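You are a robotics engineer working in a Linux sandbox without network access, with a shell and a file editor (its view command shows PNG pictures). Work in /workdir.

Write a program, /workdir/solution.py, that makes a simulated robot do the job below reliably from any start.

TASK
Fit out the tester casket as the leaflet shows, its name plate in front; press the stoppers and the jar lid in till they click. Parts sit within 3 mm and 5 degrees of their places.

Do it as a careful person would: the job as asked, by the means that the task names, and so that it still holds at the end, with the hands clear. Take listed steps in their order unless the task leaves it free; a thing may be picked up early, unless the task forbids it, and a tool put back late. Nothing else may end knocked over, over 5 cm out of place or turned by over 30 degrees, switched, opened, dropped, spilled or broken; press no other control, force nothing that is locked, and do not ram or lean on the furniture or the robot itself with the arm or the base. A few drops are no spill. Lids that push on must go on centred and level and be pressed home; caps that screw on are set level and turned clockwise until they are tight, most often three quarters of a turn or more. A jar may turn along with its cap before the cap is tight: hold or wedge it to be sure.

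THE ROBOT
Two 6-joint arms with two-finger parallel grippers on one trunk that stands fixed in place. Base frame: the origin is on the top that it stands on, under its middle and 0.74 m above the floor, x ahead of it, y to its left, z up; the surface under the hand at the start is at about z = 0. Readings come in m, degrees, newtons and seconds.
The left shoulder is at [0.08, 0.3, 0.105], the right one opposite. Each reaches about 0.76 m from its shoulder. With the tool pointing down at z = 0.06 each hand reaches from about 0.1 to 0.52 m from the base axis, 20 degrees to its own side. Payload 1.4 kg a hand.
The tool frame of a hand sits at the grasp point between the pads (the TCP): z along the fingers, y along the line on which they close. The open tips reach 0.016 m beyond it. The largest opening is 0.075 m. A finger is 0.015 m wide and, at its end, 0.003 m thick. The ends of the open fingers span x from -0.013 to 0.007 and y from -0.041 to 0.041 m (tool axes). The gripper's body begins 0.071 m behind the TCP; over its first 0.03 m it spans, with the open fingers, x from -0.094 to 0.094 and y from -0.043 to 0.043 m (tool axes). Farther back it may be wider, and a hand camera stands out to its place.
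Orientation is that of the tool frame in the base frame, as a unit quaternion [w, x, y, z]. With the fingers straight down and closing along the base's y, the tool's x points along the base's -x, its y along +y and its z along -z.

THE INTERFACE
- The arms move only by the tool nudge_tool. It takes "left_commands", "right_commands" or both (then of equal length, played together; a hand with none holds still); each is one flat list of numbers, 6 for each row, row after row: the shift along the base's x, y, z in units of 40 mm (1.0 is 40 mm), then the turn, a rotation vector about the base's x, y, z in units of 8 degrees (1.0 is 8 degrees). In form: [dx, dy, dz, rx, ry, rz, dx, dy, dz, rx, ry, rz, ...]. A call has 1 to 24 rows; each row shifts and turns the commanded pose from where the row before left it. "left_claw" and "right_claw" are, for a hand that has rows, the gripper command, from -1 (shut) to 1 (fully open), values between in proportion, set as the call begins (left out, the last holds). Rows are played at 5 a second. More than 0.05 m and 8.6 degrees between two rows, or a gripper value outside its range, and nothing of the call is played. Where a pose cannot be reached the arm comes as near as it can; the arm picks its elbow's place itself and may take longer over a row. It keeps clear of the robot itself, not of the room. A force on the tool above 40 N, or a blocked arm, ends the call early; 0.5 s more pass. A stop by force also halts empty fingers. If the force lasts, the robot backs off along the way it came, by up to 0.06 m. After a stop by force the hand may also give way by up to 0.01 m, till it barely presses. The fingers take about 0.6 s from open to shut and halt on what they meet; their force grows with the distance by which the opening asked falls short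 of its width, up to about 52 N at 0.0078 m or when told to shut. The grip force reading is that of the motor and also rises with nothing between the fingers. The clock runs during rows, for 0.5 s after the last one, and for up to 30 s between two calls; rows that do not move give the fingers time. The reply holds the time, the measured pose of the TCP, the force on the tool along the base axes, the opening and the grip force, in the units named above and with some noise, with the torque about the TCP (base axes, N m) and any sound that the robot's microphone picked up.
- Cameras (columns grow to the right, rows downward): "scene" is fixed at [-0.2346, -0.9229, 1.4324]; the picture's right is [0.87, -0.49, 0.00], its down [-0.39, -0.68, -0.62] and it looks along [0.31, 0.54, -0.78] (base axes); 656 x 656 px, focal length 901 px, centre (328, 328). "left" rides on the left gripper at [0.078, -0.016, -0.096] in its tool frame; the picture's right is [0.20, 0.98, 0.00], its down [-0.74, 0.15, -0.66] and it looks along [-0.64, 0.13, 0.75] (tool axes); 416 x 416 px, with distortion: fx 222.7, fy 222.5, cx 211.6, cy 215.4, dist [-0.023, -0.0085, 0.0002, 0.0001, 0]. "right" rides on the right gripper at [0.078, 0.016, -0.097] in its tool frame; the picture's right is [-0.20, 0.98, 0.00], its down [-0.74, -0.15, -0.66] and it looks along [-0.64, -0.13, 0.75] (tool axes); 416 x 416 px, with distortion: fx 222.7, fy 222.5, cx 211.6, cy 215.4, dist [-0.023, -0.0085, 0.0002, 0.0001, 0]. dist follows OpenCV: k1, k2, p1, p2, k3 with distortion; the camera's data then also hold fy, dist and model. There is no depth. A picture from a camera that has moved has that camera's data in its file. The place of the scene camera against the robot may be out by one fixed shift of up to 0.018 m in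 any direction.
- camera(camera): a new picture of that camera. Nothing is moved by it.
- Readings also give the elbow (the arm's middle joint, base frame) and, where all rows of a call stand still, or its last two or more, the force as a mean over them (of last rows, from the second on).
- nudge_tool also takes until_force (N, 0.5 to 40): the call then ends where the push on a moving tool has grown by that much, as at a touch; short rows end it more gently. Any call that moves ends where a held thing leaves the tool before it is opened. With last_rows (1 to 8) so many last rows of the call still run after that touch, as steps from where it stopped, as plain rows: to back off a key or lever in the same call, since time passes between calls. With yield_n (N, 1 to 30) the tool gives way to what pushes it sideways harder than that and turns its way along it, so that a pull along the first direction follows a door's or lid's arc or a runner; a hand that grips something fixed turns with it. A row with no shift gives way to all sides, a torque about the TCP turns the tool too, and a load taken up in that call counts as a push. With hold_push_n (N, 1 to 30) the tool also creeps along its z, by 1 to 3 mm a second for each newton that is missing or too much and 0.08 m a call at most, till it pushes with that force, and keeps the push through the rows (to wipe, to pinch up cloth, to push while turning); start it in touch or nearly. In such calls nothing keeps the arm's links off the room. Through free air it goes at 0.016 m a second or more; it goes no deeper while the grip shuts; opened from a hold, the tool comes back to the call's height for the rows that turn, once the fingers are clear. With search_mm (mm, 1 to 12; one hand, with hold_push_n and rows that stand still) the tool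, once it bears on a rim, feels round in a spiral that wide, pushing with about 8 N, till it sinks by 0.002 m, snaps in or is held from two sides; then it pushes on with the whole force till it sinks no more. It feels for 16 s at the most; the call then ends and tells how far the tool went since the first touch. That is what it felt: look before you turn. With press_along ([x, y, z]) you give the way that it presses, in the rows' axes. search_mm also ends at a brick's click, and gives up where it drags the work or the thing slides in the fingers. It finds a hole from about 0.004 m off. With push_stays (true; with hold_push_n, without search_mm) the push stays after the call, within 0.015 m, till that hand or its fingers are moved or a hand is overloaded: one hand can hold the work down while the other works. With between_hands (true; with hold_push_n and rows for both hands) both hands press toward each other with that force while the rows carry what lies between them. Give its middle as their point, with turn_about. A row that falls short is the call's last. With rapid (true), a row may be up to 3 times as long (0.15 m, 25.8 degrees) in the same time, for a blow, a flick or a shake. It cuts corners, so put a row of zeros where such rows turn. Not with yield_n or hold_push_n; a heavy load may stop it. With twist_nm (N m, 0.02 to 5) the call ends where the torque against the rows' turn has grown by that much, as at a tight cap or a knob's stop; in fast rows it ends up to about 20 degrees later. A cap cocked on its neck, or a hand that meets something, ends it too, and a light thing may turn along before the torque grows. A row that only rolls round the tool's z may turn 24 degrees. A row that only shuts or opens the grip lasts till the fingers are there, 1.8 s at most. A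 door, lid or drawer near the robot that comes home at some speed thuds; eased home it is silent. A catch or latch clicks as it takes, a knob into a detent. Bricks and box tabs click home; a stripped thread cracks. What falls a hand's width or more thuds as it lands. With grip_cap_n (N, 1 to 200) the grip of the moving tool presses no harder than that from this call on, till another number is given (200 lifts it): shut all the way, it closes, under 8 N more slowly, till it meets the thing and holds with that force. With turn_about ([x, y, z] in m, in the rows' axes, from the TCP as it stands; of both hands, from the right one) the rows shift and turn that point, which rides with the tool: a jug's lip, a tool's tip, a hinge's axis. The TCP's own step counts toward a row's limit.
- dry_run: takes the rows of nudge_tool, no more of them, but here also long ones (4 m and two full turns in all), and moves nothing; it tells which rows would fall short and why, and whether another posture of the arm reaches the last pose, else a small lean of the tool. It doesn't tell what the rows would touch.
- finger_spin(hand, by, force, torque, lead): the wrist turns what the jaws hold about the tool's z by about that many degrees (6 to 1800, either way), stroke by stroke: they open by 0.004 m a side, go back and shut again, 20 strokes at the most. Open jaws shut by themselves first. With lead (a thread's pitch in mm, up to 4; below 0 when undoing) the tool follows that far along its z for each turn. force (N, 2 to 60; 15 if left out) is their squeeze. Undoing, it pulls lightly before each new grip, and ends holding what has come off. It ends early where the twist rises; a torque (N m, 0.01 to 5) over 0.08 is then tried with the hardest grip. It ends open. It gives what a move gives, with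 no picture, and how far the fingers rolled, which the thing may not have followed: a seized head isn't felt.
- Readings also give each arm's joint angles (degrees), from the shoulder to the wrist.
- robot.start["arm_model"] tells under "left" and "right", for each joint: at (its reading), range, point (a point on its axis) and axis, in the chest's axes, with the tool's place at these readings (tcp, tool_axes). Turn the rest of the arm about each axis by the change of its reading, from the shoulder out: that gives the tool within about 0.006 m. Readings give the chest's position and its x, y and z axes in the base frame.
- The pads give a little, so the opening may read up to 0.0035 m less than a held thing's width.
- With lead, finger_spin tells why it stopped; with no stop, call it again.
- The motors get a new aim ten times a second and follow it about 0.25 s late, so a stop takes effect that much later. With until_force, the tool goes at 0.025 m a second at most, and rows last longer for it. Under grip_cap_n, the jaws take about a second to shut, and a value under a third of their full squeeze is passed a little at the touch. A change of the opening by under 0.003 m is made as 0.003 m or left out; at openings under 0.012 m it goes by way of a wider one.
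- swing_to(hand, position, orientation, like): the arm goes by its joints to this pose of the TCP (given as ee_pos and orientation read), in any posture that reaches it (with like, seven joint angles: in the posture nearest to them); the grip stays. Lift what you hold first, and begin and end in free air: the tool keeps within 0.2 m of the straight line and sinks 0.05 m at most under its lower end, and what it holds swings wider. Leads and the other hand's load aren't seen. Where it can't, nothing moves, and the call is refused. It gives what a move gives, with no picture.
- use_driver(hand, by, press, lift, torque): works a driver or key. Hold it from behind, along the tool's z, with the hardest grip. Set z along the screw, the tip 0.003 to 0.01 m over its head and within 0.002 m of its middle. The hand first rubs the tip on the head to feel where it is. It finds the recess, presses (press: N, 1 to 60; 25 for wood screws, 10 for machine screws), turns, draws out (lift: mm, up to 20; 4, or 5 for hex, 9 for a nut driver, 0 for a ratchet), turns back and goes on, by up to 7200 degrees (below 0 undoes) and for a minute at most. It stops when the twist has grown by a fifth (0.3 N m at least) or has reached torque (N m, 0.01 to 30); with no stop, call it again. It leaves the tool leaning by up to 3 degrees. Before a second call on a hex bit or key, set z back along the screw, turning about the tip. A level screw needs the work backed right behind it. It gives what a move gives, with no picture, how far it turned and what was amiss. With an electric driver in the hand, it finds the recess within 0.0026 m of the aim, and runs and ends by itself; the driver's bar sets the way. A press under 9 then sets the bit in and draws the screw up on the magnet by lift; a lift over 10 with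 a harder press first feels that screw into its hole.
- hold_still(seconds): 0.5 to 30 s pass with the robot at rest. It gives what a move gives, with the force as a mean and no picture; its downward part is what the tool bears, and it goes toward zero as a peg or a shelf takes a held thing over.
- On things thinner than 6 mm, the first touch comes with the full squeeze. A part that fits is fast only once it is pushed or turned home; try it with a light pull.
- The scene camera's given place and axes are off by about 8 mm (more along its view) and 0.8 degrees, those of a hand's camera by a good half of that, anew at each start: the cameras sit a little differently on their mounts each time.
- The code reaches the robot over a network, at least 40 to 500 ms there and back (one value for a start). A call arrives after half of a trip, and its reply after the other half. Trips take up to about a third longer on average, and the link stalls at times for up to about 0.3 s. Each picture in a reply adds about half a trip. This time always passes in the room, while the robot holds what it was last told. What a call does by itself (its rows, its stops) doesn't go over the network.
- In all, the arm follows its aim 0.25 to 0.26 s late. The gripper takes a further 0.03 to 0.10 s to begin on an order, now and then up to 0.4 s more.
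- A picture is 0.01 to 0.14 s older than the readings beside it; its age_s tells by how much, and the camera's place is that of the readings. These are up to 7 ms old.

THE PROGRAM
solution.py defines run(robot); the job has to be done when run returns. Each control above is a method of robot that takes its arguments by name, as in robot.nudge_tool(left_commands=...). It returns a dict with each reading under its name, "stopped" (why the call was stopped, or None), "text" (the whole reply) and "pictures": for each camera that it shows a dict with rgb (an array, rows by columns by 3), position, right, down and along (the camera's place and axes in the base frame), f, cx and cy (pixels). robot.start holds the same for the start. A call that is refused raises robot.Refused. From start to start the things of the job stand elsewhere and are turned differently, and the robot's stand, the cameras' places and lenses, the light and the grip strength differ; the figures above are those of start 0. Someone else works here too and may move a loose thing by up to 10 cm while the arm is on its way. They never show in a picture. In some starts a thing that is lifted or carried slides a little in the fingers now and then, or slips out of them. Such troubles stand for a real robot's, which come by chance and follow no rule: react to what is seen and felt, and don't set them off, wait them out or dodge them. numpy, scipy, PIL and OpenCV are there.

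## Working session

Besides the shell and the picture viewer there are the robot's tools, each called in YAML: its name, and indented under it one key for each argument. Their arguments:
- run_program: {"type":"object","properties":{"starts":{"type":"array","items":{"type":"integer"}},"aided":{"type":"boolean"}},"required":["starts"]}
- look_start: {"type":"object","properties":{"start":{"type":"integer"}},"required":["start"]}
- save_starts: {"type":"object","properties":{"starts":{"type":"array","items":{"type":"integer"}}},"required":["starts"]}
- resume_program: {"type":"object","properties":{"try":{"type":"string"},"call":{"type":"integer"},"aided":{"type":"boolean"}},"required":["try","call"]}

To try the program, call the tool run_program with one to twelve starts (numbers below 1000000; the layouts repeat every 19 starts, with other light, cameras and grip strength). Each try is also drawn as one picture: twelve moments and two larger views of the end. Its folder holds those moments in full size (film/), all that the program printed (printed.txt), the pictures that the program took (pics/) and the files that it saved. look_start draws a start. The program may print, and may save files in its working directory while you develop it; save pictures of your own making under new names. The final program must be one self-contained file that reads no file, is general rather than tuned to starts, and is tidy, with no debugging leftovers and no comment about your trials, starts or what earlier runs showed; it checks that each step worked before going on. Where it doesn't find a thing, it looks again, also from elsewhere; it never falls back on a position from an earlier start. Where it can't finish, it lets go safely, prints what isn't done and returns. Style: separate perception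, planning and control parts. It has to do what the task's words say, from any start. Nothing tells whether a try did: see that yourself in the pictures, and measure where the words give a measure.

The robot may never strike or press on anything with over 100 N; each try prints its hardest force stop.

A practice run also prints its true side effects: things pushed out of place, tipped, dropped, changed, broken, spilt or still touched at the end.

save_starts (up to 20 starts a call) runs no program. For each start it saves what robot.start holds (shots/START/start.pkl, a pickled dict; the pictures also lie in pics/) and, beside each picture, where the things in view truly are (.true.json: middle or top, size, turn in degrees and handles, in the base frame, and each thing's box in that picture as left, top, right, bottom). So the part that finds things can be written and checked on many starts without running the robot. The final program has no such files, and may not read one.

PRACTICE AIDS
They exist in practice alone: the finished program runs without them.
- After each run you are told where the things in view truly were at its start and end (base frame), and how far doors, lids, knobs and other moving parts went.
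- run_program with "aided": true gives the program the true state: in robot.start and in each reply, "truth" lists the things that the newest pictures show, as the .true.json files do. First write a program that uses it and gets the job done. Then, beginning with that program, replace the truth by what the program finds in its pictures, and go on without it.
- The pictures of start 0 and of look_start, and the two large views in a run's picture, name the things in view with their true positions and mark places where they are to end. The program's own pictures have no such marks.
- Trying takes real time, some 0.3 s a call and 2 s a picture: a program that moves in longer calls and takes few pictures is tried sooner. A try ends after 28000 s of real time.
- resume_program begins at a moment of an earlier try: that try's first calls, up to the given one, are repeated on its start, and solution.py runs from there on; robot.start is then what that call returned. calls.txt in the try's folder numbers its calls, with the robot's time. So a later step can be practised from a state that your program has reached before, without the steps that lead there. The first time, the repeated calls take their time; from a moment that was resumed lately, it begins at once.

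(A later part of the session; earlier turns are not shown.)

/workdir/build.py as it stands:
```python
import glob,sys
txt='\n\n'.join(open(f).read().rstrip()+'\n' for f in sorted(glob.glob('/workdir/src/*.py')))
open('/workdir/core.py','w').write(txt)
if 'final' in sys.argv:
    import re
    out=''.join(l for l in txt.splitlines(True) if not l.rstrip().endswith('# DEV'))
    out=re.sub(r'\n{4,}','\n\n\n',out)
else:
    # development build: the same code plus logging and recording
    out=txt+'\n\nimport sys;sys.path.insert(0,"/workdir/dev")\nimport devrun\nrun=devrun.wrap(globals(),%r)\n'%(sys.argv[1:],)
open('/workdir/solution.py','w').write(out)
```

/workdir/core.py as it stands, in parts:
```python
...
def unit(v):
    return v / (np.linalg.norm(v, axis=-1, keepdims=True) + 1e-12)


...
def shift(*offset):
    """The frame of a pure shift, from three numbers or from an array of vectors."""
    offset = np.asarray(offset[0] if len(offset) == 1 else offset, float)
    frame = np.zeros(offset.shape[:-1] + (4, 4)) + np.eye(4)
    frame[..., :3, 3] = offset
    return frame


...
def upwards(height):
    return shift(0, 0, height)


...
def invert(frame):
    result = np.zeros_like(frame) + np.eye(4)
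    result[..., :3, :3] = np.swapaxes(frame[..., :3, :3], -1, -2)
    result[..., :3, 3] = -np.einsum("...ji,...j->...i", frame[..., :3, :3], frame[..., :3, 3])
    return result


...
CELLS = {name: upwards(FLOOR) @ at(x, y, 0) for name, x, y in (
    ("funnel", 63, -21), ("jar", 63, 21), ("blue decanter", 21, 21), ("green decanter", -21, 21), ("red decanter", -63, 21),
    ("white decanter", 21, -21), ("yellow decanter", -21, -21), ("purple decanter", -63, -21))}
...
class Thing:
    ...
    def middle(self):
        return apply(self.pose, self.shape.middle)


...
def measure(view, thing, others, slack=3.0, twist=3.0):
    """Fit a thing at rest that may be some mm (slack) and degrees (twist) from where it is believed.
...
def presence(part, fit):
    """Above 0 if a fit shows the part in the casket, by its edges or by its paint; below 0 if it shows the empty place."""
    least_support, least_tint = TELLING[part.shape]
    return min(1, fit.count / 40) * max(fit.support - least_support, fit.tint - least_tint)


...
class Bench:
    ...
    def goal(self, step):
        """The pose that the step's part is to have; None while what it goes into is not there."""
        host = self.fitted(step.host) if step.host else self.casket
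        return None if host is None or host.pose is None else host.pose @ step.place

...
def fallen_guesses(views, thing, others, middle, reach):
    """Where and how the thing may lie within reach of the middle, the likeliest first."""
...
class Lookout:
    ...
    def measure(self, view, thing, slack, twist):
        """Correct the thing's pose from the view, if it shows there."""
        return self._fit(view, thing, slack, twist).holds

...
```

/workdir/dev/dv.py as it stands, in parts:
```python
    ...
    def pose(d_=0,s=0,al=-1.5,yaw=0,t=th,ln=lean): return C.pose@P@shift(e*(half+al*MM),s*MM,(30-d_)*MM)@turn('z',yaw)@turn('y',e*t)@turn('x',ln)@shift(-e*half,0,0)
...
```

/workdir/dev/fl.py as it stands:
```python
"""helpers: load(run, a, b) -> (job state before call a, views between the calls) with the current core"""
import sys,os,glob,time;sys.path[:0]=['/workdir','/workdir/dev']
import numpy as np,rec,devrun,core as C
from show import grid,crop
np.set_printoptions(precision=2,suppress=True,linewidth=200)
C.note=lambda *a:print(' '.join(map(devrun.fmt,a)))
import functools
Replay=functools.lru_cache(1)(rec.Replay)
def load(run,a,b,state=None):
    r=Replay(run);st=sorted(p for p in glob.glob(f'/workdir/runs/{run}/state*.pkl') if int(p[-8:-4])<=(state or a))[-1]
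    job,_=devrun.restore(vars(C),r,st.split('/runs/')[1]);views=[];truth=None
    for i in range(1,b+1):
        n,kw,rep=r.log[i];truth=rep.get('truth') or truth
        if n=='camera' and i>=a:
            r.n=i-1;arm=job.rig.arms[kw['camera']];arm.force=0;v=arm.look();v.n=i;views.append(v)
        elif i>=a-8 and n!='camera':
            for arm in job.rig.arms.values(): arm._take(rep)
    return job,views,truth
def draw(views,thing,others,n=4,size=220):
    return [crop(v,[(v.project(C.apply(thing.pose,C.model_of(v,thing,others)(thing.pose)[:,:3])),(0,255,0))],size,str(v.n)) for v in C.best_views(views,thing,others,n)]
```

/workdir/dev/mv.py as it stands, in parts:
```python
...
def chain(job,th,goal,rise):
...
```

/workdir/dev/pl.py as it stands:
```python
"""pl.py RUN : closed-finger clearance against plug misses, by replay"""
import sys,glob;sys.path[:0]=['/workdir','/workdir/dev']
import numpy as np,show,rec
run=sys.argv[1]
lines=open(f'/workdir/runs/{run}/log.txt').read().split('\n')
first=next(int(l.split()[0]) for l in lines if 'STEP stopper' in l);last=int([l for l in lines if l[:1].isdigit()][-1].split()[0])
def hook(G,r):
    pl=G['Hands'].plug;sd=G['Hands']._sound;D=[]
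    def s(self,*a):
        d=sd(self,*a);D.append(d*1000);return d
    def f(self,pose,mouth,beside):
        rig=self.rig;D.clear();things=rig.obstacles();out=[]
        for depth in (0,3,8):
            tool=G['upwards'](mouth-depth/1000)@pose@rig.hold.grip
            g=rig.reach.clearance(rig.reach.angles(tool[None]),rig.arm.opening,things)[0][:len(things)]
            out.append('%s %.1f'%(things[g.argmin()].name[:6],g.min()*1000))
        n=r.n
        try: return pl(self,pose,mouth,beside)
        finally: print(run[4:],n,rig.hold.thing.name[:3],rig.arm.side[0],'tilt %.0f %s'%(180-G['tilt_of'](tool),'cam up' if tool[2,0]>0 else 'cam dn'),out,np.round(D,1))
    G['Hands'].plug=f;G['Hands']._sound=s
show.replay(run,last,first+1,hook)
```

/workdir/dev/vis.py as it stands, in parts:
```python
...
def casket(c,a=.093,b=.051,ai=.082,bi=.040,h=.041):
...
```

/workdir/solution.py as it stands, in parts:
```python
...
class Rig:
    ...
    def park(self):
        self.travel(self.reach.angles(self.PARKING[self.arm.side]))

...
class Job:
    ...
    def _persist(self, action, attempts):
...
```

```bash
cd /workdir; export OMP_NUM_THREADS=1 OPENBLAS_NUM_THREADS=1; cat > /tmp/t2.py <<'E'
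import sys;sys.path[:0]=['/workdir','/workdir/dev']
from fl import *
job,views,truth=load('030_start153',836,960,856)
b=job.bench;step=[s for s in C.STEPS if s.host=='yellow decanter'][0];part=job.put_in[step]
C.note=lambda *a:0
place=C.CELLS['yellow decanter']@C.upwards(.007)@step.place
for v in views:
    job.lookout.measure(v,b.casket,2,1);part.pose=b.casket.pose@place;part.place=place
    f=C.measure(v,part,b.known+b.stands,1.2,2)
    print(v.n,'theta %.0f'%np.degrees(np.arccos(C.unit(v.eye-part.middle)[2])),'sup %.2f tint %.2f n %d'%(f.support,f.tint,f.count),f.holds,'pres %.2f'%C.presence(part,f))
C.note=lambda *a:print(' '.join(map(devrun.fmt,a)))
spot=part.middle[:2];part.pose=part.place=None
steep=[v for v in views if v.n in (839,841,851,856,873,892,913)]
g=C.fallen_guesses(steep,part,b.known+b.stands,spot,0.2)
part.pose=g[0][1].pose;part.fallen=True;part.stance=C.invert(C.shift(part.middle*[1,1,0]))@part.pose
print(part.middle,part.pose[:3,2]);import mv;print(mv.chain(job,part,b.goal(step),.03))
E
python3 /tmp/t2.py
```

```text
836 theta 20 sup 0.58 tint 0.07 n 33 False pres -0.35
839 theta 6 sup 0.94 tint 0.50 n 33 True pres 0.00
841 theta 8 sup 0.88 tint 0.50 n 33 True pres 0.00
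846 theta 30 sup 0.38 tint 0.38 n 63 False pres -0.12
847 theta 30 sup 0.33 tint 0.15 n 61 False pres -0.35
851 theta 8 sup 0.91 tint 0.50 n 33 True pres 0.00
855 theta 7 sup 1.00 tint 0.50 n 33 True pres 0.00
856 theta 7 sup 1.00 tint 0.50 n 33 True pres 0.00
860 theta 30 sup 0.55 tint 0.89 n 62 True pres 0.39
872 theta 7 sup 1.00 tint 0.50 n 33 True pres 0.00
873 theta 7 sup 1.00 tint 0.50 n 33 True pres 0.00
877 theta 29 sup 0.64 tint 0.62 n 64 True pres 0.12
891 theta 7 sup 0.94 tint 0.50 n 33 True pres 0.00
892 theta 7 sup 1.00 tint 0.50 n 33 True pres 0.00
897 theta 30 sup 0.55 tint 0.72 n 64 True pres 0.22
912 theta 9 sup 0.76 tint 0.50 n 33 True pres 0.00
913 theta 9 sup 0.76 tint 0.50 n 33 True pres 0.00
918 theta 29 sup 0.42 tint 0.70 n 66 False pres 0.20
919 theta 29 sup 0.42 tint 0.61 n 64 False pres 0.11
924 theta 7 sup 0.91 tint 0.50 n 33 True pres 0.00
925 theta 7 sup 0.91 tint 0.50 n 33 True pres 0.00
930 theta 43 sup 0.31 tint 0.02 n 68 False pres -0.48
931 theta 43 sup 0.21 tint 0.02 n 66 False pres -0.48
935 theta 19 sup 0.73 tint 0.93 n 51 True pres 0.43
939 theta 7 sup 1.00 tint 0.50 n 33 True pres 0.00
940 theta 7 sup 1.00 tint 0.50 n 33 True pres 0.00
946 theta 41 sup 0.51 tint 0.71 n 65 True pres 0.21
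947 theta 41 sup 0.46 tint 0.78 n 69 False pres 0.28
952 theta 9 sup 0.76 tint 0.50 n 33 True pres 0.00
953 theta 9 sup 0.70 tint 0.50 n 33 True pres 0.00
958 theta 42 sup 0.18 tint 0.02 n 68 False pres -0.48
959 theta 42 sup 0.19 tint 0.02 n 67 False pres -0.48
fallen stopper 0.43 [0.191 0.040 0.066] [1.0 0.1 0.0] 0.66
fallen stopper 0.14 [0.132 -0.166 0.027] [-0.739 -0.622 -0.257] 0.00
fallen stopper 0.10 [0.177 0.006 0.067] [-0.131 0.742 -0.658] 0.30
[0.19 0.04 0.07] [0.99 0.11 0.02]
['89/90', '44/G']
```

```bash
cd /workdir; cat > dev/resume.py <<'E'
job._persist(job.fit_out,20);job.rig.park();print('Done')
E
python3 build.py 030_start153/state0856.pkl; tail -2 solution.py
```

```text
import devrun
run=devrun.wrap(globals(),['030_start153/state0856.pkl'])
```

resume_program:
  try: "030_start153"
  call: 856
  aided: true

```text
start 153: the program ran to its end; ended at 2365 s after 592 calls; force stops 0; side effects: none; picture: runs/031_start153/film.png
truly, at the start (base frame, m): tester casket middle [0.213, -0.003, 0.021], turned -70.0 degrees; long divider middle [0.427, -0.303, 0.022], turned -91.0 degrees; short divider middle [0.379, -0.251, 0.022], turned -91.0 degrees; short divider middle [0.378, -0.355, 0.022], turned -91.0 degrees; short divider middle [0.331, -0.302, 0.022], turned -91.0 degrees; red decanter middle [0.375, 0.001, 0.032], turned -59.0 degrees; green decanter middle [0.029, 0.096, 0.032], turned -15.0 degrees; purple decanter middle [0.339, 0.073, 0.032], turned -56.0 degrees; yellow decanter middle [0.475, 0.265, 0.032], turned 46.0 degrees; white decanter middle [0.237, 0.279, 0.032], turned -128.0 degrees; oudh jar middle [0.405, -0.067, 0.028], turned -14.0 degrees; copper funnel middle [0.528, 0.186, 0.028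], turned 101.0 degrees; decanter stopper middle [0.341, -0.113, 0.009], turned -179.0 degrees; decanter stopper middle [0.342, -0.077, 0.009], turned -126.0 degrees; decanter stopper middle [0.167, -0.346, 0.009], turned -39.0 degrees; decanter stopper middle [0.279, -0.306, 0.009], turned -25.0 degrees
truly, at the end (base frame, m): tester casket middle [0.206, -0.002, 0.021], turned -90.0 degrees; long divider middle [0.206, -0.002, 0.025], turned -90.0 degrees; short divider middle [0.206, -0.044, 0.025], turned 180.0 degrees; short divider middle [0.206, -0.001, 0.025], turned 0.0 degrees; short divider middle [0.206, 0.041, 0.025], turned 0.0 degrees; red decanter middle [0.226, 0.06, 0.042], turned 0.0 degrees; green decanter middle [0.226, 0.021, 0.042], turned 0.0 degrees; blue decanter middle [0.226, -0.021, 0.042], turned -89.0 degrees; purple decanter middle [0.186, 0.061, 0.042], turned 180.0 degrees; yellow decanter middle [0.186, 0.021, 0.042], turned -180.0 degrees; white decanter middle [0.185, -0.022, 0.042], turned -3.0 degrees; oudh jar middle [0.226, -0.066, 0.038], turned 16.0 degrees; copper funnel middle [0.184, -0.064, 0.038], turned 54.0 degrees; decanter stopper middle [0.185, -0.022, 0.079], turned -47.0 degrees; decanter stopper middle [0.186, 0.021, 0.079], turned 149.0 degrees; decanter stopper middle [0.226, -0.021, 0.079], turned -68.0 degrees
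Done
861 TROUBLE the stopper of the yellow decanter was not taken hold of
884 LOST stopper [0.186 0.024 0.070]
905 FOUND stopper [0.190 0.041 0.067] [1.0 0.1 -0.0] True |T [0.185 -0.022 0.079] -47 0;[0.189 0.040 0.064] -8
calls 1448 t 2365 cpu 73
```

```bash
cd /workdir; python3 build.py; tail -1 solution.py; df -h /workdir | tail -1; du -sh runs
```

```text
run=devrun.wrap(globals(),[])
/dev/vda        252G   12G   71G  14% /
8.9G	runs
```

run_program:
  starts: [153,158,159,160,161,162,163,164,165,166]
  aided: true

```text
start 153: the program ran to its end; ended at 1853 s after 1109 calls; force stops 0; side effects: none; picture: runs/032_start153/film.png
truly, at the start (base frame, m): tester casket middle [0.213, -0.003, 0.021], turned -70.0 degrees; long divider middle [0.427, -0.303, 0.022], turned -91.0 degrees; short divider middle [0.379, -0.251, 0.022], turned -91.0 degrees; short divider middle [0.378, -0.355, 0.022], turned -91.0 degrees; short divider middle [0.331, -0.302, 0.022], turned -91.0 degrees; red decanter middle [0.375, 0.001, 0.032], turned -59.0 degrees; green decanter middle [0.029, 0.096, 0.032], turned -15.0 degrees; purple decanter middle [0.339, 0.073, 0.032], turned -56.0 degrees; yellow decanter middle [0.475, 0.265, 0.032], turned 46.0 degrees; white decanter middle [0.237, 0.279, 0.032], turned -128.0 degrees; oudh jar middle [0.405, -0.067, 0.028], turned -14.0 degrees; copper funnel middle [0.528, 0.186, 0.028], turned 101.0 degrees; decanter stopper middle [0.341, -0.113, 0.009], turned -179.0 degrees; decanter stopper middle [0.342, -0.077, 0.009], turned -126.0 degrees; decanter stopper middle [0.167, -0.346, 0.009], turned -39.0 degrees; decanter stopper middle [0.279, -0.306, 0.009], turned -25.0 degrees
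truly, at the end (base frame, m): tester casket middle [0.208, -0.004, 0.021], turned -90.0 degrees; long divider middle [0.208, -0.004, 0.025], turned -90.0 degrees; short divider middle [0.208, -0.046, 0.025], turned -180.0 degrees; short divider middle [0.208, -0.004, 0.025], turned 0.0 degrees; short divider middle [0.208, 0.038, 0.025], turned 179.0 degrees; red decanter middle [0.228, 0.059, 0.042], turned -1.0 degrees; green decanter middle [0.228, 0.018, 0.042], turned 0.0 degrees; blue decanter middle [0.23, -0.025, 0.042], turned -92.0 degrees; purple decanter middle [0.186, 0.059, 0.042], turned 179.0 degrees; yellow decanter middle [0.186, 0.018, 0.042], turned -179.0 degrees; white decanter middle [0.186, -0.025, 0.042], turned 89.0 degrees; oudh jar middle [0.227, -0.066, 0.038], turned 21.0 degrees; copper funnel middle [0.186, -0.066, 0.038], turned 53.0 degrees; decanter stopper middle [0.186, -0.025, 0.079], turned -45.0 degrees; decanter stopper middle [0.186, 0.018, 0.079], turned 56.0 degrees; decanter stopper middle [0.228, 0.059, 0.079], turned 46.0 degrees
Done: the casket is fitted out, and the stoppers and the lid have clicked.
388 LOST white decanter [0.236 0.279 0.000]
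395 FOUND white decanter [0.237 0.278 0.032] [0.0 0.0 1.0] False |T [0.237 0.279 0.032] -128 0
1030 LOST lid [0.400 0.064 0.000]
calls 1109 t 1853 cpu 135

start 158: the program ran to its end; ended at 3139 s after 1438 calls; force stops 0; side effects: none; picture: runs/032_start158/film.png
truly, at the start (base frame, m): tester casket middle [0.378, -0.096, 0.021], turned -80.0 degrees; long divider middle [0.473, -0.359, 0.022], turned -85.0 degrees; short divider middle [0.421, -0.311, 0.022], turned -85.0 degrees; short divider middle [0.43, -0.415, 0.022], turned -85.0 degrees; short divider middle [0.378, -0.368, 0.022], turned -85.0 degrees; red decanter middle [0.124, -0.072, 0.032], turned -159.0 degrees; green decanter middle [0.184, -0.133, 0.032], turned -103.0 degrees; blue decanter middle [0.406, 0.206, 0.032], turned -22.0 degrees; purple decanter middle [0.369, 0.114, 0.032], turned 161.0 degrees; yellow decanter middle [0.284, 0.076, 0.032], turned 154.0 degrees; white decanter middle [0.396, 0.271, 0.032], turned -74.0 degrees; oudh jar middle [0.487, 0.199, 0.028], turned 86.0 degrees; decanter stopper middle [0.18, -0.051, 0.009], turned -53.0 degrees; decanter stopper middle [0.345, -0.567, 0.009], turned -176.0 degrees; decanter stopper middle [0.239, -0.257, 0.009], turned 73.0 degrees; decanter stopper middle [0.255, -0.525, 0.009], turned -159.0 degrees
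truly, at the end (base frame, m): tester casket middle [0.215, 0.008, 0.021], turned -90.0 degrees; long divider middle [0.215, 0.009, 0.025], turned -90.0 degrees; short divider middle [0.215, -0.033, 0.025], turned 0.0 degrees; red decanter middle [0.234, 0.072, 0.042], turned 92.0 degrees; blue decanter middle [0.235, -0.012, 0.042], turned -89.0 degrees; purple decanter middle [0.193, 0.072, 0.042], turned -180.0 degrees; yellow decanter middle [0.193, 0.03, 0.042], turned -180.0 degrees; white decanter middle [0.193, -0.011, 0.042], turned 0.0 degrees; oudh jar middle [0.236, -0.053, 0.038], turned 19.0 degrees; copper funnel middle [0.194, -0.053, 0.038], turned -53.0 degrees; decanter stopper middle [0.193, 0.03, 0.079], turned 16.0 degrees; decanter stopper middle [0.235, 0.03, 0.079], turned 16.0 degrees; decanter stopper middle [0.239, -0.257, 0.009], turned 73.0 degrees; decanter stopper middle [0.193, 0.072, 0.079], turned 16.0 degrees; decanter stopper middle [0.193, -0.011, 0.079], turned 32.0 degrees; jar lid middle [0.201, 0.17, 0.013], turned 116.0 degrees
Stopped: no way to carry the stopper. Not done: stopper of the red decanter, lid of the jar.
373 LOST jar [0.488 0.199 -0.000]
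442 FOUND jar [0.234 -0.047 0.038] [0.0 0.0 1.0] False |T [0.513 0.244 0.028] 82 0
444 LOST jar [0.234 -0.047 0.010]
calls 1438 t 3139 cpu 341

start 159: the program ran to its end; ended at 2124 s after 1107 calls; force stops 0; side effects: none; picture: runs/032_start159/film.png
truly, at the start (base frame, m): tester casket middle [0.34, -0.002, 0.021], turned -91.0 degrees; long divider middle [0.468, -0.289, 0.022], turned -95.0 degrees; short divider middle [0.424, -0.233, 0.022], turned -95.0 degrees; short divider middle [0.416, -0.337, 0.022], turned -95.0 degrees; short divider middle [0.372, -0.281, 0.022], turned -95.0 degrees; red decanter middle [0.197, -0.089, 0.032], turned 41.0 degrees; green decanter middle [0.232, -0.205, 0.032], turned 162.0 degrees; blue decanter middle [0.453, 0.003, 0.032], turned -175.0 degrees; purple decanter middle [0.385, 0.184, 0.032], turned 161.0 degrees; yellow decanter middle [0.282, 0.266, 0.032], turned 140.0 degrees; white decanter middle [0.494, 0.236, 0.032], turned 47.0 degrees; copper funnel middle [0.452, 0.38, 0.028], turned 117.0 degrees; decanter stopper middle [0.474, -0.126, 0.009], turned -86.0 degrees; decanter stopper middle [0.229, -0.032, 0.009], turned 133.0 degrees; decanter stopper middle [0.527, -0.356, 0.009], turned 84.0 degrees; decanter stopper middle [0.56, -0.291, 0.009], turned 148.0 degrees
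truly, at the end (base frame, m): tester casket middle [0.208, -0.003, 0.021], turned -90.0 degrees; long divider middle [0.207, -0.003, 0.025], turned 90.0 degrees; short divider middle [0.207, -0.003, 0.025], turned 180.0 degrees; short divider middle [0.208, 0.039, 0.025], turned 0.0 degrees; short divider middle [0.207, -0.045, 0.025], turned 179.0 degrees; red decanter middle [0.229, 0.06, 0.042], turned -180.0 degrees; green decanter middle [0.227, 0.019, 0.042], turned -90.0 degrees; blue decanter middle [0.228, -0.025, 0.042], turned -92.0 degrees; purple decanter middle [0.186, 0.06, 0.042], turned 90.0 degrees; yellow decanter middle [0.188, 0.019, 0.042], turned 90.0 degrees; white decanter middle [0.186, -0.025, 0.042], turned 0.0 degrees; oudh jar middle [0.227, -0.065, 0.038], turned -67.0 degrees; copper funnel middle [0.185, -0.065, 0.038], turned 59.0 degrees; decanter stopper middle [0.227, 0.019, 0.079], turned 60.0 degrees; decanter stopper middle [0.228, -0.025, 0.079], turned -16.0 degrees; decanter stopper middle [0.188, 0.019, 0.079], turned 105.0 degrees
Done: the casket is fitted out, and the stoppers and the lid have clicked.
calls 1107 t 2124 cpu 128

start 160: the program ran to its end; ended at 1876 s after 1112 calls; force stops 0; side effects: none; picture: runs/032_start160/film.png
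truly, at the start (base frame, m): tester casket middle [0.417, 0.043, 0.021], turned 75.0 degrees; long divider middle [0.477, -0.18, 0.022], turned -78.0 degrees; short divider middle [0.419, -0.139, 0.022], turned -78.0 degrees; short divider middle [0.441, -0.241, 0.022], turned -78.0 degrees; short divider middle [0.383, -0.2, 0.022], turned -78.0 degrees; red decanter middle [0.189, 0.338, 0.032], turned -12.0 degrees; green decanter middle [0.274, 0.048, 0.032], turned -153.0 degrees; blue decanter middle [0.31, 0.277, 0.032], turned -143.0 degrees; purple decanter middle [0.269, 0.199, 0.032], turned 50.0 degrees; yellow decanter middle [0.208, 0.215, 0.032], turned -90.0 degrees; white decanter middle [0.38, 0.503, 0.032], turned -166.0 degrees; oudh jar middle [0.425, 0.312, 0.028], turned 38.0 degrees; copper funnel middle [0.585, 0.282, 0.028], turned 167.0 degrees; decanter stopper middle [0.19, -0.215, 0.009], turned 88.0 degrees; decanter stopper middle [0.247, -0.401, 0.009], turned -60.0 degrees; decanter stopper middle [0.214, 0.088, 0.009], turned -26.0 degrees
truly, at the end (base frame, m): tester casket middle [0.217, -0.007, 0.021], turned -91.0 degrees; long divider middle [0.216, -0.007, 0.025], turned 89.0 degrees; short divider middle [0.217, 0.035, 0.025], turned 179.0 degrees; short divider middle [0.216, -0.049, 0.025], turned -1.0 degrees; short divider middle [0.217, -0.007, 0.025], turned 179.0 degrees; red decanter middle [0.238, 0.057, 0.042], turned 179.0 degrees; green decanter middle [0.236, 0.015, 0.042], turned 179.0 degrees; blue decanter middle [0.238, -0.029, 0.042], turned 88.0 degrees; purple decanter middle [0.196, 0.057, 0.042], turned -1.0 degrees; yellow decanter middle [0.195, 0.015, 0.042], turned 89.0 degrees; white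 decanter middle [0.195, -0.029, 0.042], turned 89.0 degrees; oudh jar middle [0.236, -0.07, 0.038], turned -26.0 degrees; copper funnel middle [0.193, -0.069, 0.038], turned 150.0 degrees; decanter stopper middle [0.238, -0.029, 0.079], turned -60.0 degrees; decanter stopper middle [0.195, -0.029, 0.079], turned -47.0 degrees; decanter stopper middle [0.237, 0.057, 0.079], turned 15.0 degrees
Done: the casket is fitted out, and the stoppers and the lid have clicked.
339 TROUBLE the funnel did not go in
calls 1112 t 1876 cpu 129

start 161: the program ran to its end; ended at 2185 s after 1074 calls; force stops 0; side effects: none; picture: runs/032_start161/film.png
truly, at the start (base frame, m): tester casket middle [0.334, -0.026, 0.021], turned 3.0 degrees; long divider middle [0.473, -0.21, 0.022], turned -90.0 degrees; short divider middle [0.425, -0.158, 0.022], turned -90.0 degrees; short divider middle [0.425, -0.262, 0.022], turned -90.0 degrees; short divider middle [0.377, -0.21, 0.022], turned -90.0 degrees; red decanter middle [0.618, 0.376, 0.032], turned 97.0 degrees; green decanter middle [0.389, 0.183, 0.032], turned -61.0 degrees; blue decanter middle [0.155, 0.359, 0.032], turned -10.0 degrees; purple decanter middle [0.195, 0.213, 0.032], turned -14.0 degrees; yellow decanter middle [0.503, 0.277, 0.032], turned 171.0 degrees; white decanter middle [0.436, 0.442, 0.032], turned -167.0 degrees; oudh jar middle [0.314, 0.248, 0.028], turned -18.0 degrees; copper funnel middle [0.361, 0.089, 0.028], turned -20.0 degrees; decanter stopper middle [0.24, 0.103, 0.009], turned -36.0 degrees; decanter stopper middle [0.195, 0.047, 0.009], turned -28.0 degrees; decanter stopper middle [0.286, -0.262, 0.009], turned 71.0 degrees
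truly, at the end (base frame, m): tester casket middle [0.212, 0.008, 0.021], turned -90.0 degrees; long divider middle [0.211, 0.008, 0.025], turned -90.0 degrees; short divider middle [0.212, 0.008, 0.025], turned 179.0 degrees; short divider middle [0.211, -0.035, 0.025], turned 0.0 degrees; short divider middle [0.212, 0.05, 0.025], turned 180.0 degrees; red decanter middle [0.232, 0.072, 0.042], turned -1.0 degrees; green decanter middle [0.232, 0.03, 0.042], turned 180.0 degrees; blue decanter middle [0.231, -0.015, 0.042], turned 180.0 degrees; purple decanter middle [0.191, 0.072, 0.042], turned -90.0 degrees; yellow decanter middle [0.191, 0.029, 0.042], turned 90.0 degrees; white decanter middle [0.189, -0.014, 0.042], turned 90.0 degrees; oudh jar middle [0.234, -0.055, 0.038], turned 84.0 degrees; copper funnel middle [0.191, -0.055, 0.038], turned -68.0 degrees; decanter stopper middle [0.191, 0.072, 0.079], turned 119.0 degrees; decanter stopper middle [0.232, 0.03, 0.079], turned 16.0 degrees; decanter stopper middle [0.189, -0.014, 0.079], turned 76.0 degrees
Done: the casket is fitted out, and the stoppers and the lid have clicked.
591 LOST stopper [0.269 -0.432 0.009]
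602 FOUND stopper [0.299 -0.497 0.009] [0.9 0.4 0.0] False |T [0.189 -0.014 0.079] 76 2
calls 1074 t 2185 cpu 130

start 162: the program ran to its end; ended at 1862 s after 1086 calls; force stops 0; side effects: none; picture: runs/032_start162/film.png
truly, at the start (base frame, m): tester casket middle [0.355, -0.035, 0.021], turned -83.0 degrees; long divider middle [0.474, -0.301, 0.022], turned -75.0 degrees; short divider middle [0.414, -0.263, 0.022], turned -75.0 degrees; short divider middle [0.441, -0.363, 0.022], turned -75.0 degrees; short divider middle [0.381, -0.325, 0.022], turned -75.0 degrees; red decanter middle [0.507, -0.082, 0.032], turned 71.0 degrees; green decanter middle [0.411, 0.185, 0.032], turned -121.0 degrees; blue decanter middle [0.468, 0.078, 0.032], turned -174.0 degrees; purple decanter middle [0.091, 0.114, 0.032], turned -81.0 degrees; yellow decanter middle [0.334, 0.146, 0.032], turned 96.0 degrees; white decanter middle [0.489, -0.003, 0.032], turned 37.0 degrees; oudh jar middle [0.464, 0.395, 0.028], turned -93.0 degrees; copper funnel middle [0.533, 0.289, 0.028], turned 173.0 degrees; decanter stopper middle [0.24, -0.273, 0.009], turned 143.0 degrees; decanter stopper middle [0.278, -0.494, 0.009], turned 59.0 degrees; decanter stopper middle [0.291, -0.53, 0.009], turned 150.0 degrees
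truly, at the end (base frame, m): tester casket middle [0.207, -0.002, 0.021], turned -90.0 degrees; long divider middle [0.206, -0.002, 0.025], turned -90.0 degrees; short divider middle [0.206, 0.04, 0.025], turned 0.0 degrees; short divider middle [0.206, -0.003, 0.025], turned 0.0 degrees; short divider middle [0.207, -0.045, 0.025], turned 0.0 degrees; red decanter middle [0.227, 0.06, 0.042], turned 180.0 degrees; green decanter middle [0.229, 0.02, 0.042], turned -90.0 degrees; blue decanter middle [0.226, -0.023, 0.042], turned 90.0 degrees; purple decanter middle [0.186, 0.061, 0.042], turned -180.0 degrees; yellow decanter middle [0.185, 0.018, 0.042], turned -90.0 degrees; white decanter middle [0.185, -0.025, 0.042], turned 0.0 degrees; oudh jar middle [0.227, -0.065, 0.038], turned -168.0 degrees; copper funnel middle [0.186, -0.065, 0.038], turned 130.0 degrees; decanter stopper middle [0.185, -0.025, 0.079], turned -108.0 degrees; decanter stopper middle [0.226, -0.023, 0.079], turned -12.0 degrees; decanter stopper middle [0.186, 0.061, 0.079], turned 106.0 degrees
Done: the casket is fitted out, and the stoppers and the lid have clicked.
425 LOST yellow decanter [0.332 0.146 0.000]
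435 FOUND yellow decanter [0.339 0.072 0.032] [0.0 0.0 1.0] False |T [0.339 0.071 0.032] 103 0
calls 1086 t 1862 cpu 117

start 163: the program ran to its end; ended at 1991 s after 1098 calls; force stops 0; side effects: none; picture: runs/032_start163/film.png
truly, at the start (base frame, m): tester casket middle [0.256, -0.05, 0.021], turned -149.0 degrees; long divider middle [0.467, -0.282, 0.022], turned -97.0 degrees; short divider middle [0.426, -0.224, 0.022], turned -97.0 degrees; short divider middle [0.413, -0.328, 0.022], turned -97.0 degrees; short divider middle [0.372, -0.27, 0.022], turned -97.0 degrees; red decanter middle [0.514, 0.281, 0.032], turned 135.0 degrees; green decanter middle [0.213, 0.364, 0.032], turned -45.0 degrees; blue decanter middle [0.064, 0.07, 0.032], turned -144.0 degrees; purple decanter middle [0.398, 0.195, 0.032], turned -78.0 degrees; yellow decanter middle [0.439, 0.373, 0.032], turned -33.0 degrees; white decanter middle [0.444, -0.001, 0.032], turned -106.0 degrees; oudh jar middle [0.204, 0.12, 0.028], turned 102.0 degrees; copper funnel middle [0.168, 0.253, 0.028], turned 8.0 degrees; decanter stopper middle [0.486, -0.438, 0.009], turned 159.0 degrees; decanter stopper middle [0.541, -0.368, 0.009], turned -112.0 degrees; decanter stopper middle [0.255, -0.476, 0.009], turned -179.0 degrees
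truly, at the end (base frame, m): tester casket middle [0.207, -0.012, 0.021], turned -90.0 degrees; long divider middle [0.207, -0.012, 0.025], turned 90.0 degrees; short divider middle [0.207, 0.031, 0.025], turned -180.0 degrees; short divider middle [0.207, -0.012, 0.025], turned 0.0 degrees; short divider middle [0.207, -0.054, 0.025], turned -180.0 degrees; red decanter middle [0.226, 0.052, 0.042], turned 90.0 degrees; green decanter middle [0.227, 0.008, 0.042], turned 180.0 degrees; blue decanter middle [0.227, -0.032, 0.042], turned -90.0 degrees; purple decanter middle [0.185, 0.051, 0.042], turned 90.0 degrees; yellow decanter middle [0.186, 0.01, 0.042], turned -90.0 degrees; white decanter middle [0.185, -0.034, 0.042], turned -90.0 degrees; oudh jar middle [0.227, -0.073, 0.038], turned 145.0 degrees; copper funnel middle [0.186, -0.073, 0.038], turned 22.0 degrees; decanter stopper middle [0.227, -0.032, 0.079], turned 58.0 degrees; decanter stopper middle [0.185, -0.033, 0.079], turned -106.0 degrees; decanter stopper middle [0.185, 0.051, 0.079], turned 105.0 degrees
Done: the casket is fitted out, and the stoppers and the lid have clicked.
117 TROUBLE the casket did not come to stand right
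calls 1098 t 1991 cpu 131

start 164: the program ran to its end; ended at 2073 s after 1155 calls; force stops 0; side effects: none; picture: runs/032_start164/film.png
truly, at the start (base frame, m): tester casket middle [0.422, -0.003, 0.021], turned -141.0 degrees; long divider middle [0.455, -0.354, 0.022], turned -94.0 degrees; short divider middle [0.411, -0.299, 0.022], turned -94.0 degrees; short divider middle [0.403, -0.402, 0.022], turned -94.0 degrees; short divider middle [0.359, -0.347, 0.022], turned -94.0 degrees; red decanter middle [0.271, 0.018, 0.032], turned -28.0 degrees; blue decanter middle [0.182, 0.255, 0.032], turned 59.0 degrees; purple decanter middle [0.393, 0.289, 0.032], turned 92.0 degrees; yellow decanter middle [0.136, -0.008, 0.032], turned 1.0 degrees; white decanter middle [0.327, 0.138, 0.032], turned -81.0 degrees; oudh jar middle [0.199, -0.022, 0.028], turned -148.0 degrees; copper funnel middle [0.362, 0.198, 0.028], turned -80.0 degrees; decanter stopper middle [0.188, -0.348, 0.009], turned 140.0 degrees; decanter stopper middle [0.187, -0.243, 0.009], turned -43.0 degrees; decanter stopper middle [0.506, -0.155, 0.009], turned -123.0 degrees; decanter stopper middle [0.205, -0.412, 0.009], turned -164.0 degrees
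truly, at the end (base frame, m): tester casket middle [0.207, 0.001, 0.021], turned -90.0 degrees; long divider middle [0.206, 0.001, 0.025], turned -90.0 degrees; short divider middle [0.207, 0.001, 0.025], turned 0.0 degrees; short divider middle [0.207, 0.043, 0.025], turned 0.0 degrees; red decanter middle [0.227, 0.064, 0.042], turned -90.0 degrees; green decanter middle [0.227, 0.023, 0.042], turned 90.0 degrees; blue decanter middle [0.228, -0.021, 0.042], turned -91.0 degrees; purple decanter middle [0.186, 0.064, 0.042], turned 90.0 degrees; yellow decanter middle [0.185, 0.022, 0.042], turned 180.0 degrees; white decanter middle [0.186, -0.02, 0.042], turned 177.0 degrees; oudh jar middle [0.229, -0.063, 0.038], turned -178.0 degrees; copper funnel middle [0.185, -0.064, 0.038], turned 27.0 degrees; decanter stopper middle [0.186, -0.02, 0.079], turned -15.0 degrees; decanter stopper middle [0.227, 0.023, 0.079], turned 104.0 degrees; decanter stopper middle [0.228, -0.021, 0.079], turned 90.0 degrees; decanter stopper middle [0.186, 0.064, 0.079], turned 106.0 degrees
Done: the casket is fitted out, and the stoppers and the lid have clicked.
calls 1155 t 2073 cpu 137

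start 165: the program ran to its end; ended at 2228 s after 1175 calls; force stops 0; side effects: none; picture: runs/032_start165/film.png
truly, at the start (base frame, m): tester casket middle [0.256, -0.136, 0.021], turned -30.0 degrees; long divider middle [0.432, -0.356, 0.022], turned -92.0 degrees; short divider middle [0.386, -0.302, 0.022], turned -92.0 degrees; short divider middle [0.382, -0.406, 0.022], turned -92.0 degrees; short divider middle [0.336, -0.352, 0.022], turned -92.0 degrees; red decanter middle [0.539, 0.269, 0.032], turned 110.0 degrees; green decanter middle [0.403, 0.032, 0.032], turned -42.0 degrees; blue decanter middle [0.161, 0.085, 0.032], turned 122.0 degrees; purple decanter middle [0.178, 0.153, 0.032], turned 110.0 degrees; yellow decanter middle [0.33, 0.045, 0.032], turned 37.0 degrees; white decanter middle [0.275, 0.137, 0.032], turned -98.0 degrees; oudh jar middle [0.523, 0.169, 0.028], turned 49.0 degrees; copper funnel middle [0.338, 0.219, 0.028], turned -3.0 degrees; decanter stopper middle [0.175, -0.319, 0.009], turned -21.0 degrees; decanter stopper middle [0.492, -0.36, 0.009], turned -56.0 degrees; decanter stopper middle [0.174, -0.469, 0.009], turned -57.0 degrees
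truly, at the end (base frame, m): tester casket middle [0.205, -0.002, 0.021], turned -90.0 degrees; long divider middle [0.205, -0.002, 0.025], turned -90.0 degrees; short divider middle [0.205, -0.002, 0.025], turned 0.0 degrees; short divider middle [0.205, 0.04, 0.025], turned 0.0 degrees; short divider middle [0.205, -0.043, 0.025], turned 0.0 degrees; red decanter middle [0.225, 0.062, 0.042], turned 0.0 degrees; green decanter middle [0.225, 0.021, 0.042], turned -90.0 degrees; blue decanter middle [0.225, -0.023, 0.042], turned 90.0 degrees; purple decanter middle [0.183, 0.06, 0.042], turned 180.0 degrees; yellow decanter middle [0.183, 0.02, 0.042], turned 0.0 degrees; white decanter middle [0.183, -0.023, 0.042], turned 180.0 degrees; oudh jar middle [0.228, -0.065, 0.038], turned -12.0 degrees; copper funnel middle [0.183, -0.063, 0.038], turned -48.0 degrees; decanter stopper middle [0.183, -0.023, 0.079], turned -75.0 degrees; decanter stopper middle [0.225, -0.023, 0.079], turned -16.0 degrees; decanter stopper middle [0.225, 0.062, 0.079], turned 76.0 degrees
Done: the casket is fitted out, and the stoppers and the lid have clicked.
1113 TROUBLE the lid did not go in
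calls 1175 t 2228 cpu 136

start 166: the program ran to its end; ended at 2142 s after 1181 calls; force stops 0; side effects: none; picture: runs/032_start166/film.png
truly, at the start (base frame, m): tester casket middle [0.3, 0.1, 0.021], turned -90.0 degrees; long divider middle [0.426, -0.184, 0.022], turned -88.0 degrees; short divider middle [0.376, -0.134, 0.022], turned -88.0 degrees; short divider middle [0.38, -0.238, 0.022], turned -88.0 degrees; short divider middle [0.33, -0.187, 0.022], turned -88.0 degrees; red decanter middle [0.239, 0.237, 0.032], turned -42.0 degrees; green decanter middle [0.493, 0.524, 0.032], turned -112.0 degrees; blue decanter middle [0.318, 0.549, 0.032], turned 119.0 degrees; purple decanter middle [0.431, 0.04, 0.032], turned -93.0 degrees; yellow decanter middle [0.236, 0.359, 0.032], turned -147.0 degrees; white decanter middle [0.123, 0.151, 0.032], turned 113.0 degrees; oudh jar middle [0.421, 0.149, 0.028], turned -142.0 degrees; copper funnel middle [0.158, 0.394, 0.028], turned -127.0 degrees; decanter stopper middle [0.183, -0.151, 0.009], turned 160.0 degrees; decanter stopper middle [0.136, -0.004, 0.009], turned 92.0 degrees; decanter stopper middle [0.223, 0.144, 0.009], turned 121.0 degrees
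truly, at the end (base frame, m): tester casket middle [0.215, 0.062, 0.021], turned -90.0 degrees; long divider middle [0.215, 0.062, 0.025], turned -90.0 degrees; short divider middle [0.215, 0.104, 0.025], turned -180.0 degrees; short divider middle [0.215, 0.062, 0.025], turned 180.0 degrees; short divider middle [0.215, 0.02, 0.025], turned -180.0 degrees; red decanter middle [0.234, 0.125, 0.042], turned -91.0 degrees; green decanter middle [0.236, 0.084, 0.042], turned 90.0 degrees; blue decanter middle [0.236, 0.041, 0.042], turned 91.0 degrees; purple decanter middle [0.193, 0.124, 0.042], turned -90.0 degrees; yellow decanter middle [0.193, 0.084, 0.042], turned 90.0 degrees; white decanter middle [0.194, 0.04, 0.042], turned 90.0 degrees; oudh jar middle [0.236, -0.002, 0.038], turned -168.0 degrees; copper funnel middle [0.193, 0.001, 0.038], turned -36.0 degrees; decanter stopper middle [0.193, 0.084, 0.079], turned -150.0 degrees; decanter stopper middle [0.194, 0.041, 0.079], turned -29.0 degrees; decanter stopper middle [0.234, 0.125, 0.079], turned 30.0 degrees
Done: the casket is fitted out, and the stoppers and the lid have clicked.
111 TROUBLE the left arm was stopped (stopped in row 5 (left hand): the held thing left the tool; the commande
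114 LOST casket [0.243 0.063 0.037]
calls 1181 t 2142 cpu 130
```

```bash
cd /workdir; grep -v " measure \| slot \| sound \| press \| sight \| surprise\| entered\| seated\| width\| took\| grip " runs/032_start158/log.txt | awk '$1>=365' | cut -c1-190 | grep -v "find " | head -120
```

```text
365 in funnel [-1.2 0.7 0.2] |T [0.194 -0.053 0.038] -53 0
365 STEP jar (t 856 cpu 76)
365 plan jar left 0.72 True tilt 15.00 0.00 [0.489 0.199] [0.236 -0.055]
373 LOST jar [0.488 0.199 -0.000]
384 fallen jar 0.68 [0.500 0.243 0.033] [0.4 0.0 0.9] 0.32
384 fallen jar 0.18 [0.295 0.081 0.022] [-1.0 -0.0 0.2] 0.32
384 fallen jar 0.16 [0.548 -0.005 0.067] [0.0 0.9 -0.5] 0.38
384 fallen jar 0.14 [0.537 0.005 0.069] [-0.6 -0.8 -0.1] 0.39
384 fallen jar 0.13 [0.374 0.109 0.019] [0.4 0.9 0.1] 0.37
397 fallen jar 0.27 [0.541 0.046 0.056] [0.1 -1.0 -0.0] 0.35
397 fallen jar 0.13 [0.542 -0.003 0.062] [0.3 0.9 -0.2] 0.35
407 fallen jar 0.33 [0.543 0.011 0.072] [0.3 -0.1 -0.9] 0.30
407 fallen jar 0.18 [0.544 -0.001 0.056] [0.4 0.9 0.1] 0.34
442 FOUND jar [0.234 -0.047 0.038] [0.0 0.0 1.0] False |T [0.513 0.244 0.028] 82 0
442 plan jar right 0.68 True tilt 0.00 0.00 [0.234 -0.047] [0.236 -0.055]
444 LOST jar [0.234 -0.047 0.010]
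455 FOUND jar [0.517 0.245 0.028] [0.0 0.0 1.0] False |T [0.513 0.244 0.028] 82 0
455 plan jar left 0.92 True tilt 15.00 0.00 [0.517 0.245] [0.236 -0.055]
484 in jar [-0.215 -0.357 -0.513] |T [0.236 -0.053 0.038] 19 0
484 STEP blue decanter (t 1144 cpu 111)
484 plan blue decanter left 0.45 True tilt 15.00 0.00 [0.408 0.207] [0.236 -0.012]
514 in blue decanter [-1.3 -1.3 -0.6] |T [0.234 -0.011 0.042] -89 0
514 STEP green decanter (t 1206 cpu 112)
514 plan green decanter right 0.46 True tilt 15.00 0.00 [0.183 -0.131] [0.236 0.030]
541 in green decanter [0.9 -0.3 -0.1] |T [0.236 0.028 0.042] 0 0
541 STEP red decanter (t 1266 cpu 114)
541 plan red decanter left 0.38 True tilt 0.00 0.00 [0.126 -0.069] [0.236 0.072]
569 in red decanter [0.313 -0.311 -0.259] |T [0.234 0.072 0.042] 92 0
569 STEP white decanter (t 1329 cpu 117)
569 plan white decanter left 0.35 True tilt 0.00 0.00 [0.397 0.273] [0.193 -0.012]
598 in white decanter [-1.8 0.4 -0.1] |T [0.195 -0.012 0.042] 0 0
598 STEP yellow decanter (t 1398 cpu 120)
598 plan yellow decanter left 0.65 True tilt 15.00 0.00 [0.323 0.047] [0.195 0.030]
626 in yellow decanter [-1.8 -1.4 0.1] |T [0.192 0.031 0.042] -180 0
626 STEP purple decanter (t 1451 cpu 122)
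626 plan purple decanter left 0.59 True tilt 0.00 0.00 [0.370 0.114] [0.194 0.072]
653 in purple decanter [-1.2 -0.2 0.3] |T [0.192 0.072 0.042] -180 0
653 STEP stopper of the white decanter (t 1510 cpu 125)
653 plan stopper left 2.76 True tilt 45.00 0.00 [0.229 -0.186] [0.195 -0.010]
700 in stopper of the white decanter [-0.4 -0.0 6.6]
700 regrip right 0.65 0.00
718 pressed [-0.348 0.221 -0.013]
722 in stopper of the white decanter [-0.1 1.7 0.4]
722 STEP stopper of the yellow decanter (t 1650 cpu 127)
722 plan stopper left 4.60 False tilt 75.00 0.00 [0.250 -0.139] [0.358 -0.093]
745 set down stopper [-1.2 0.3 0.8]
748 plan stopper left 2.09 True tilt 45.00 0.00 [0.357 -0.092] [0.193 0.031]
804 in stopper of the yellow decanter [-1.1 1.4 8.8]
804 regrip left 0.59 0.00
822 pressed [-0.8 0.1 0.3]
826 in stopper of the yellow decanter [0.799 0.285 -0.414]
826 STEP stopper of the purple decanter (t 1859 cpu 136)
826 plan stopper right 3.90 False tilt 90.00 0.00 [0.237 -0.532] [0.358 -0.153]
848 set down stopper [-1.9 0.3 -1.6]
851 plan stopper left 1.94 True tilt 45.00 0.00 [0.356 -0.152] [0.194 0.072]
893 in stopper of the purple decanter [0.1 0.7 6.7]
893 regrip left 0.64 0.00
910 pressed [-1.0 -0.4 1.2]
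914 in stopper of the purple decanter [0.346 -0.104 0.092]
914 STEP stopper of the blue decanter (t 2040 cpu 143)
914 plan stopper right 4.02 False tilt 90.00 0.00 [0.326 -0.570] [0.414 -0.117]
935 set down stopper [-0.9 -0.7 -1.5]
938 plan stopper right 1.95 True tilt 45.00 0.00 [0.413 -0.117] [0.235 -0.010]
982 in stopper of the blue decanter [1.1 -0.4 6.5]
982 regrip right 0.73 0.00
998 pressed [-0.5 0.7 0.9]
1002 in stopper of the blue decanter [0.569 -0.377 -0.490]
1002 STEP stopper of the green decanter (t 2217 cpu 151)
1002 plan stopper left 5.41 False tilt 120.00 0.00 [0.112 0.065] [0.346 0.029]
1024 set down stopper [-1.4 1.3 -0.6]
1027 plan stopper left 2.06 True tilt 45.00 0.00 [0.345 0.031] [0.236 0.029]
1066 in stopper of the green decanter [-2.3 -0.7 6.0]
1066 regrip left 0.78 0.00
1082 pressed [0.300 0.780 0.306]
1086 in stopper of the green decanter [-0.334 0.755 -0.013]
1086 STEP stopper of the red decanter (t 2389 cpu 161)
1086 LOST stopper [0.241 -0.238 0.009]
1097 FOUND stopper [0.238 -0.258 0.009] [-0.3 -1.0 0.0] False |T [0.193 0.030 0.079] 16 0;[0.235 0.030 0.079] 16 1;[0.234 -0.012 0.079] -105 1
1097 TROUBLE no way to carry the stopper
1104 STEP stopper of the red decanter (t 2426 cpu 169)
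1104 LOST stopper [0.244 -0.239 0.009]
1114 FOUND stopper [0.238 -0.258 0.009] [-0.3 -1.0 0.0] False |T [0.193 0.030 0.079] 16 0;[0.235 0.030 0.079] 16 1;[0.234 -0.012 0.079] -105 1
1114 TROUBLE no way to carry the stopper
1123 STEP stopper of the red decanter (t 2465 cpu 177)
1123 LOST stopper [0.243 -0.239 0.009]
1133 FOUND stopper [0.239 -0.258 0.009] [-0.3 -1.0 0.0] False |T [0.193 0.030 0.079] 16 0;[0.235 0.030 0.079] 16 1;[0.234 -0.012 0.079] -105 1
1133 TROUBLE no way to carry the stopper
1140 STEP stopper of the red decanter (t 2501 cpu 186)
1140 LOST stopper [0.244 -0.239 0.009]
1150 FOUND stopper [0.239 -0.258 0.009] [-0.3 -1.0 0.0] False |T [0.193 0.030 0.079] 16 0;[0.235 0.030 0.079] 16 1;[0.234 -0.012 0.079] -105 1
1150 TROUBLE no way to carry the stopper
1159 STEP stopper of the red decanter (t 2540 cpu 195)
1159 LOST stopper [0.244 -0.239 0.009]
1169 FOUND stopper [0.237 -0.258 0.009] [-0.3 -1.0 0.0] False |T [0.193 0.030 0.079] 16 0;[0.235 0.030 0.079] 16 1;[0.234 -0.012 0.079] -105 1
1169 TROUBLE no way to carry the stopper
1178 STEP stopper of the red decanter (t 2580 cpu 204)
1178 LOST stopper [0.243 -0.239 0.009]
1188 FOUND stopper [0.238 -0.259 0.009] [-0.2 -1.0 0.0] False |T [0.193 0.030 0.079] 16 0;[0.235 0.030 0.079] 16 1;[0.234 -0.012 0.079] -105 1
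1188 TROUBLE no way to carry the stopper
1195 STEP stopper of the red decanter (t 2616 cpu 214)
1195 LOST stopper [0.243 -0.240 0.009]
1205 FOUND stopper [0.238 -0.258 0.009] [-0.3 -1.0 0.0] False |T [0.193 0.030 0.079] 16 0;[0.235 0.030 0.079] 16 1;[0.234 -0.012 0.079] -105 1
1205 TROUBLE no way to carry the stopper
1212 STEP stopper of the red decanter (t 2653 cpu 223)
1212 LOST stopper [0.244 -0.239 0.009]
1222 FOUND stopper [0.238 -0.258 0.009] [-0.3 -1.0 0.0] False |T [0.193 0.030 0.079] 16 0;[0.235 0.030 0.079] 16 1;[0.234 -0.012 0.079] -105 1
1222 TROUBLE no way to carry the stopper
1229 STEP stopper of the red decanter (t 2687 cpu 230)
1229 LOST stopper [0.243 -0.240 0.009]
1239 FOUND stopper [0.238 -0.259 0.009] [-0.2 -1.0 0.0] False |T [0.193 0.030 0.079] 16 0;[0.235 0.030 0.079] 16 1;[0.234 -0.012 0.079] -105 1
1239 TROUBLE no way to carry the stopper
1248 STEP stopper of the red decanter (t 2728 cpu 240)
1248 LOST stopper [0.243 -0.240 0.009]
1258 FOUND stopper [0.239 -0.258 0.009] [-0.3 -1.0 0.0] False |T [0.193 0.030 0.079] 16 0;[0.235 0.030 0.079] 16 1;[0.234 -0.012 0.079] -105 1
1258 TROUBLE no way to carry the stopper
1267 STEP stopper of the red decanter (t 2768 cpu 248)
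1267 LOST stopper [0.244 -0.239 0.009]
1277 FOUND stopper [0.238 -0.258 0.009] [-0.3 -1.0 0.0] False |T [0.193 0.030 0.079] 16 0;[0.235 0.030 0.079] 16 1;[0.234 -0.012 0.079] -105 1
1277 TROUBLE no way to carry the stopper
1284 STEP stopper of the red decanter (t 2804 cpu 257)
```

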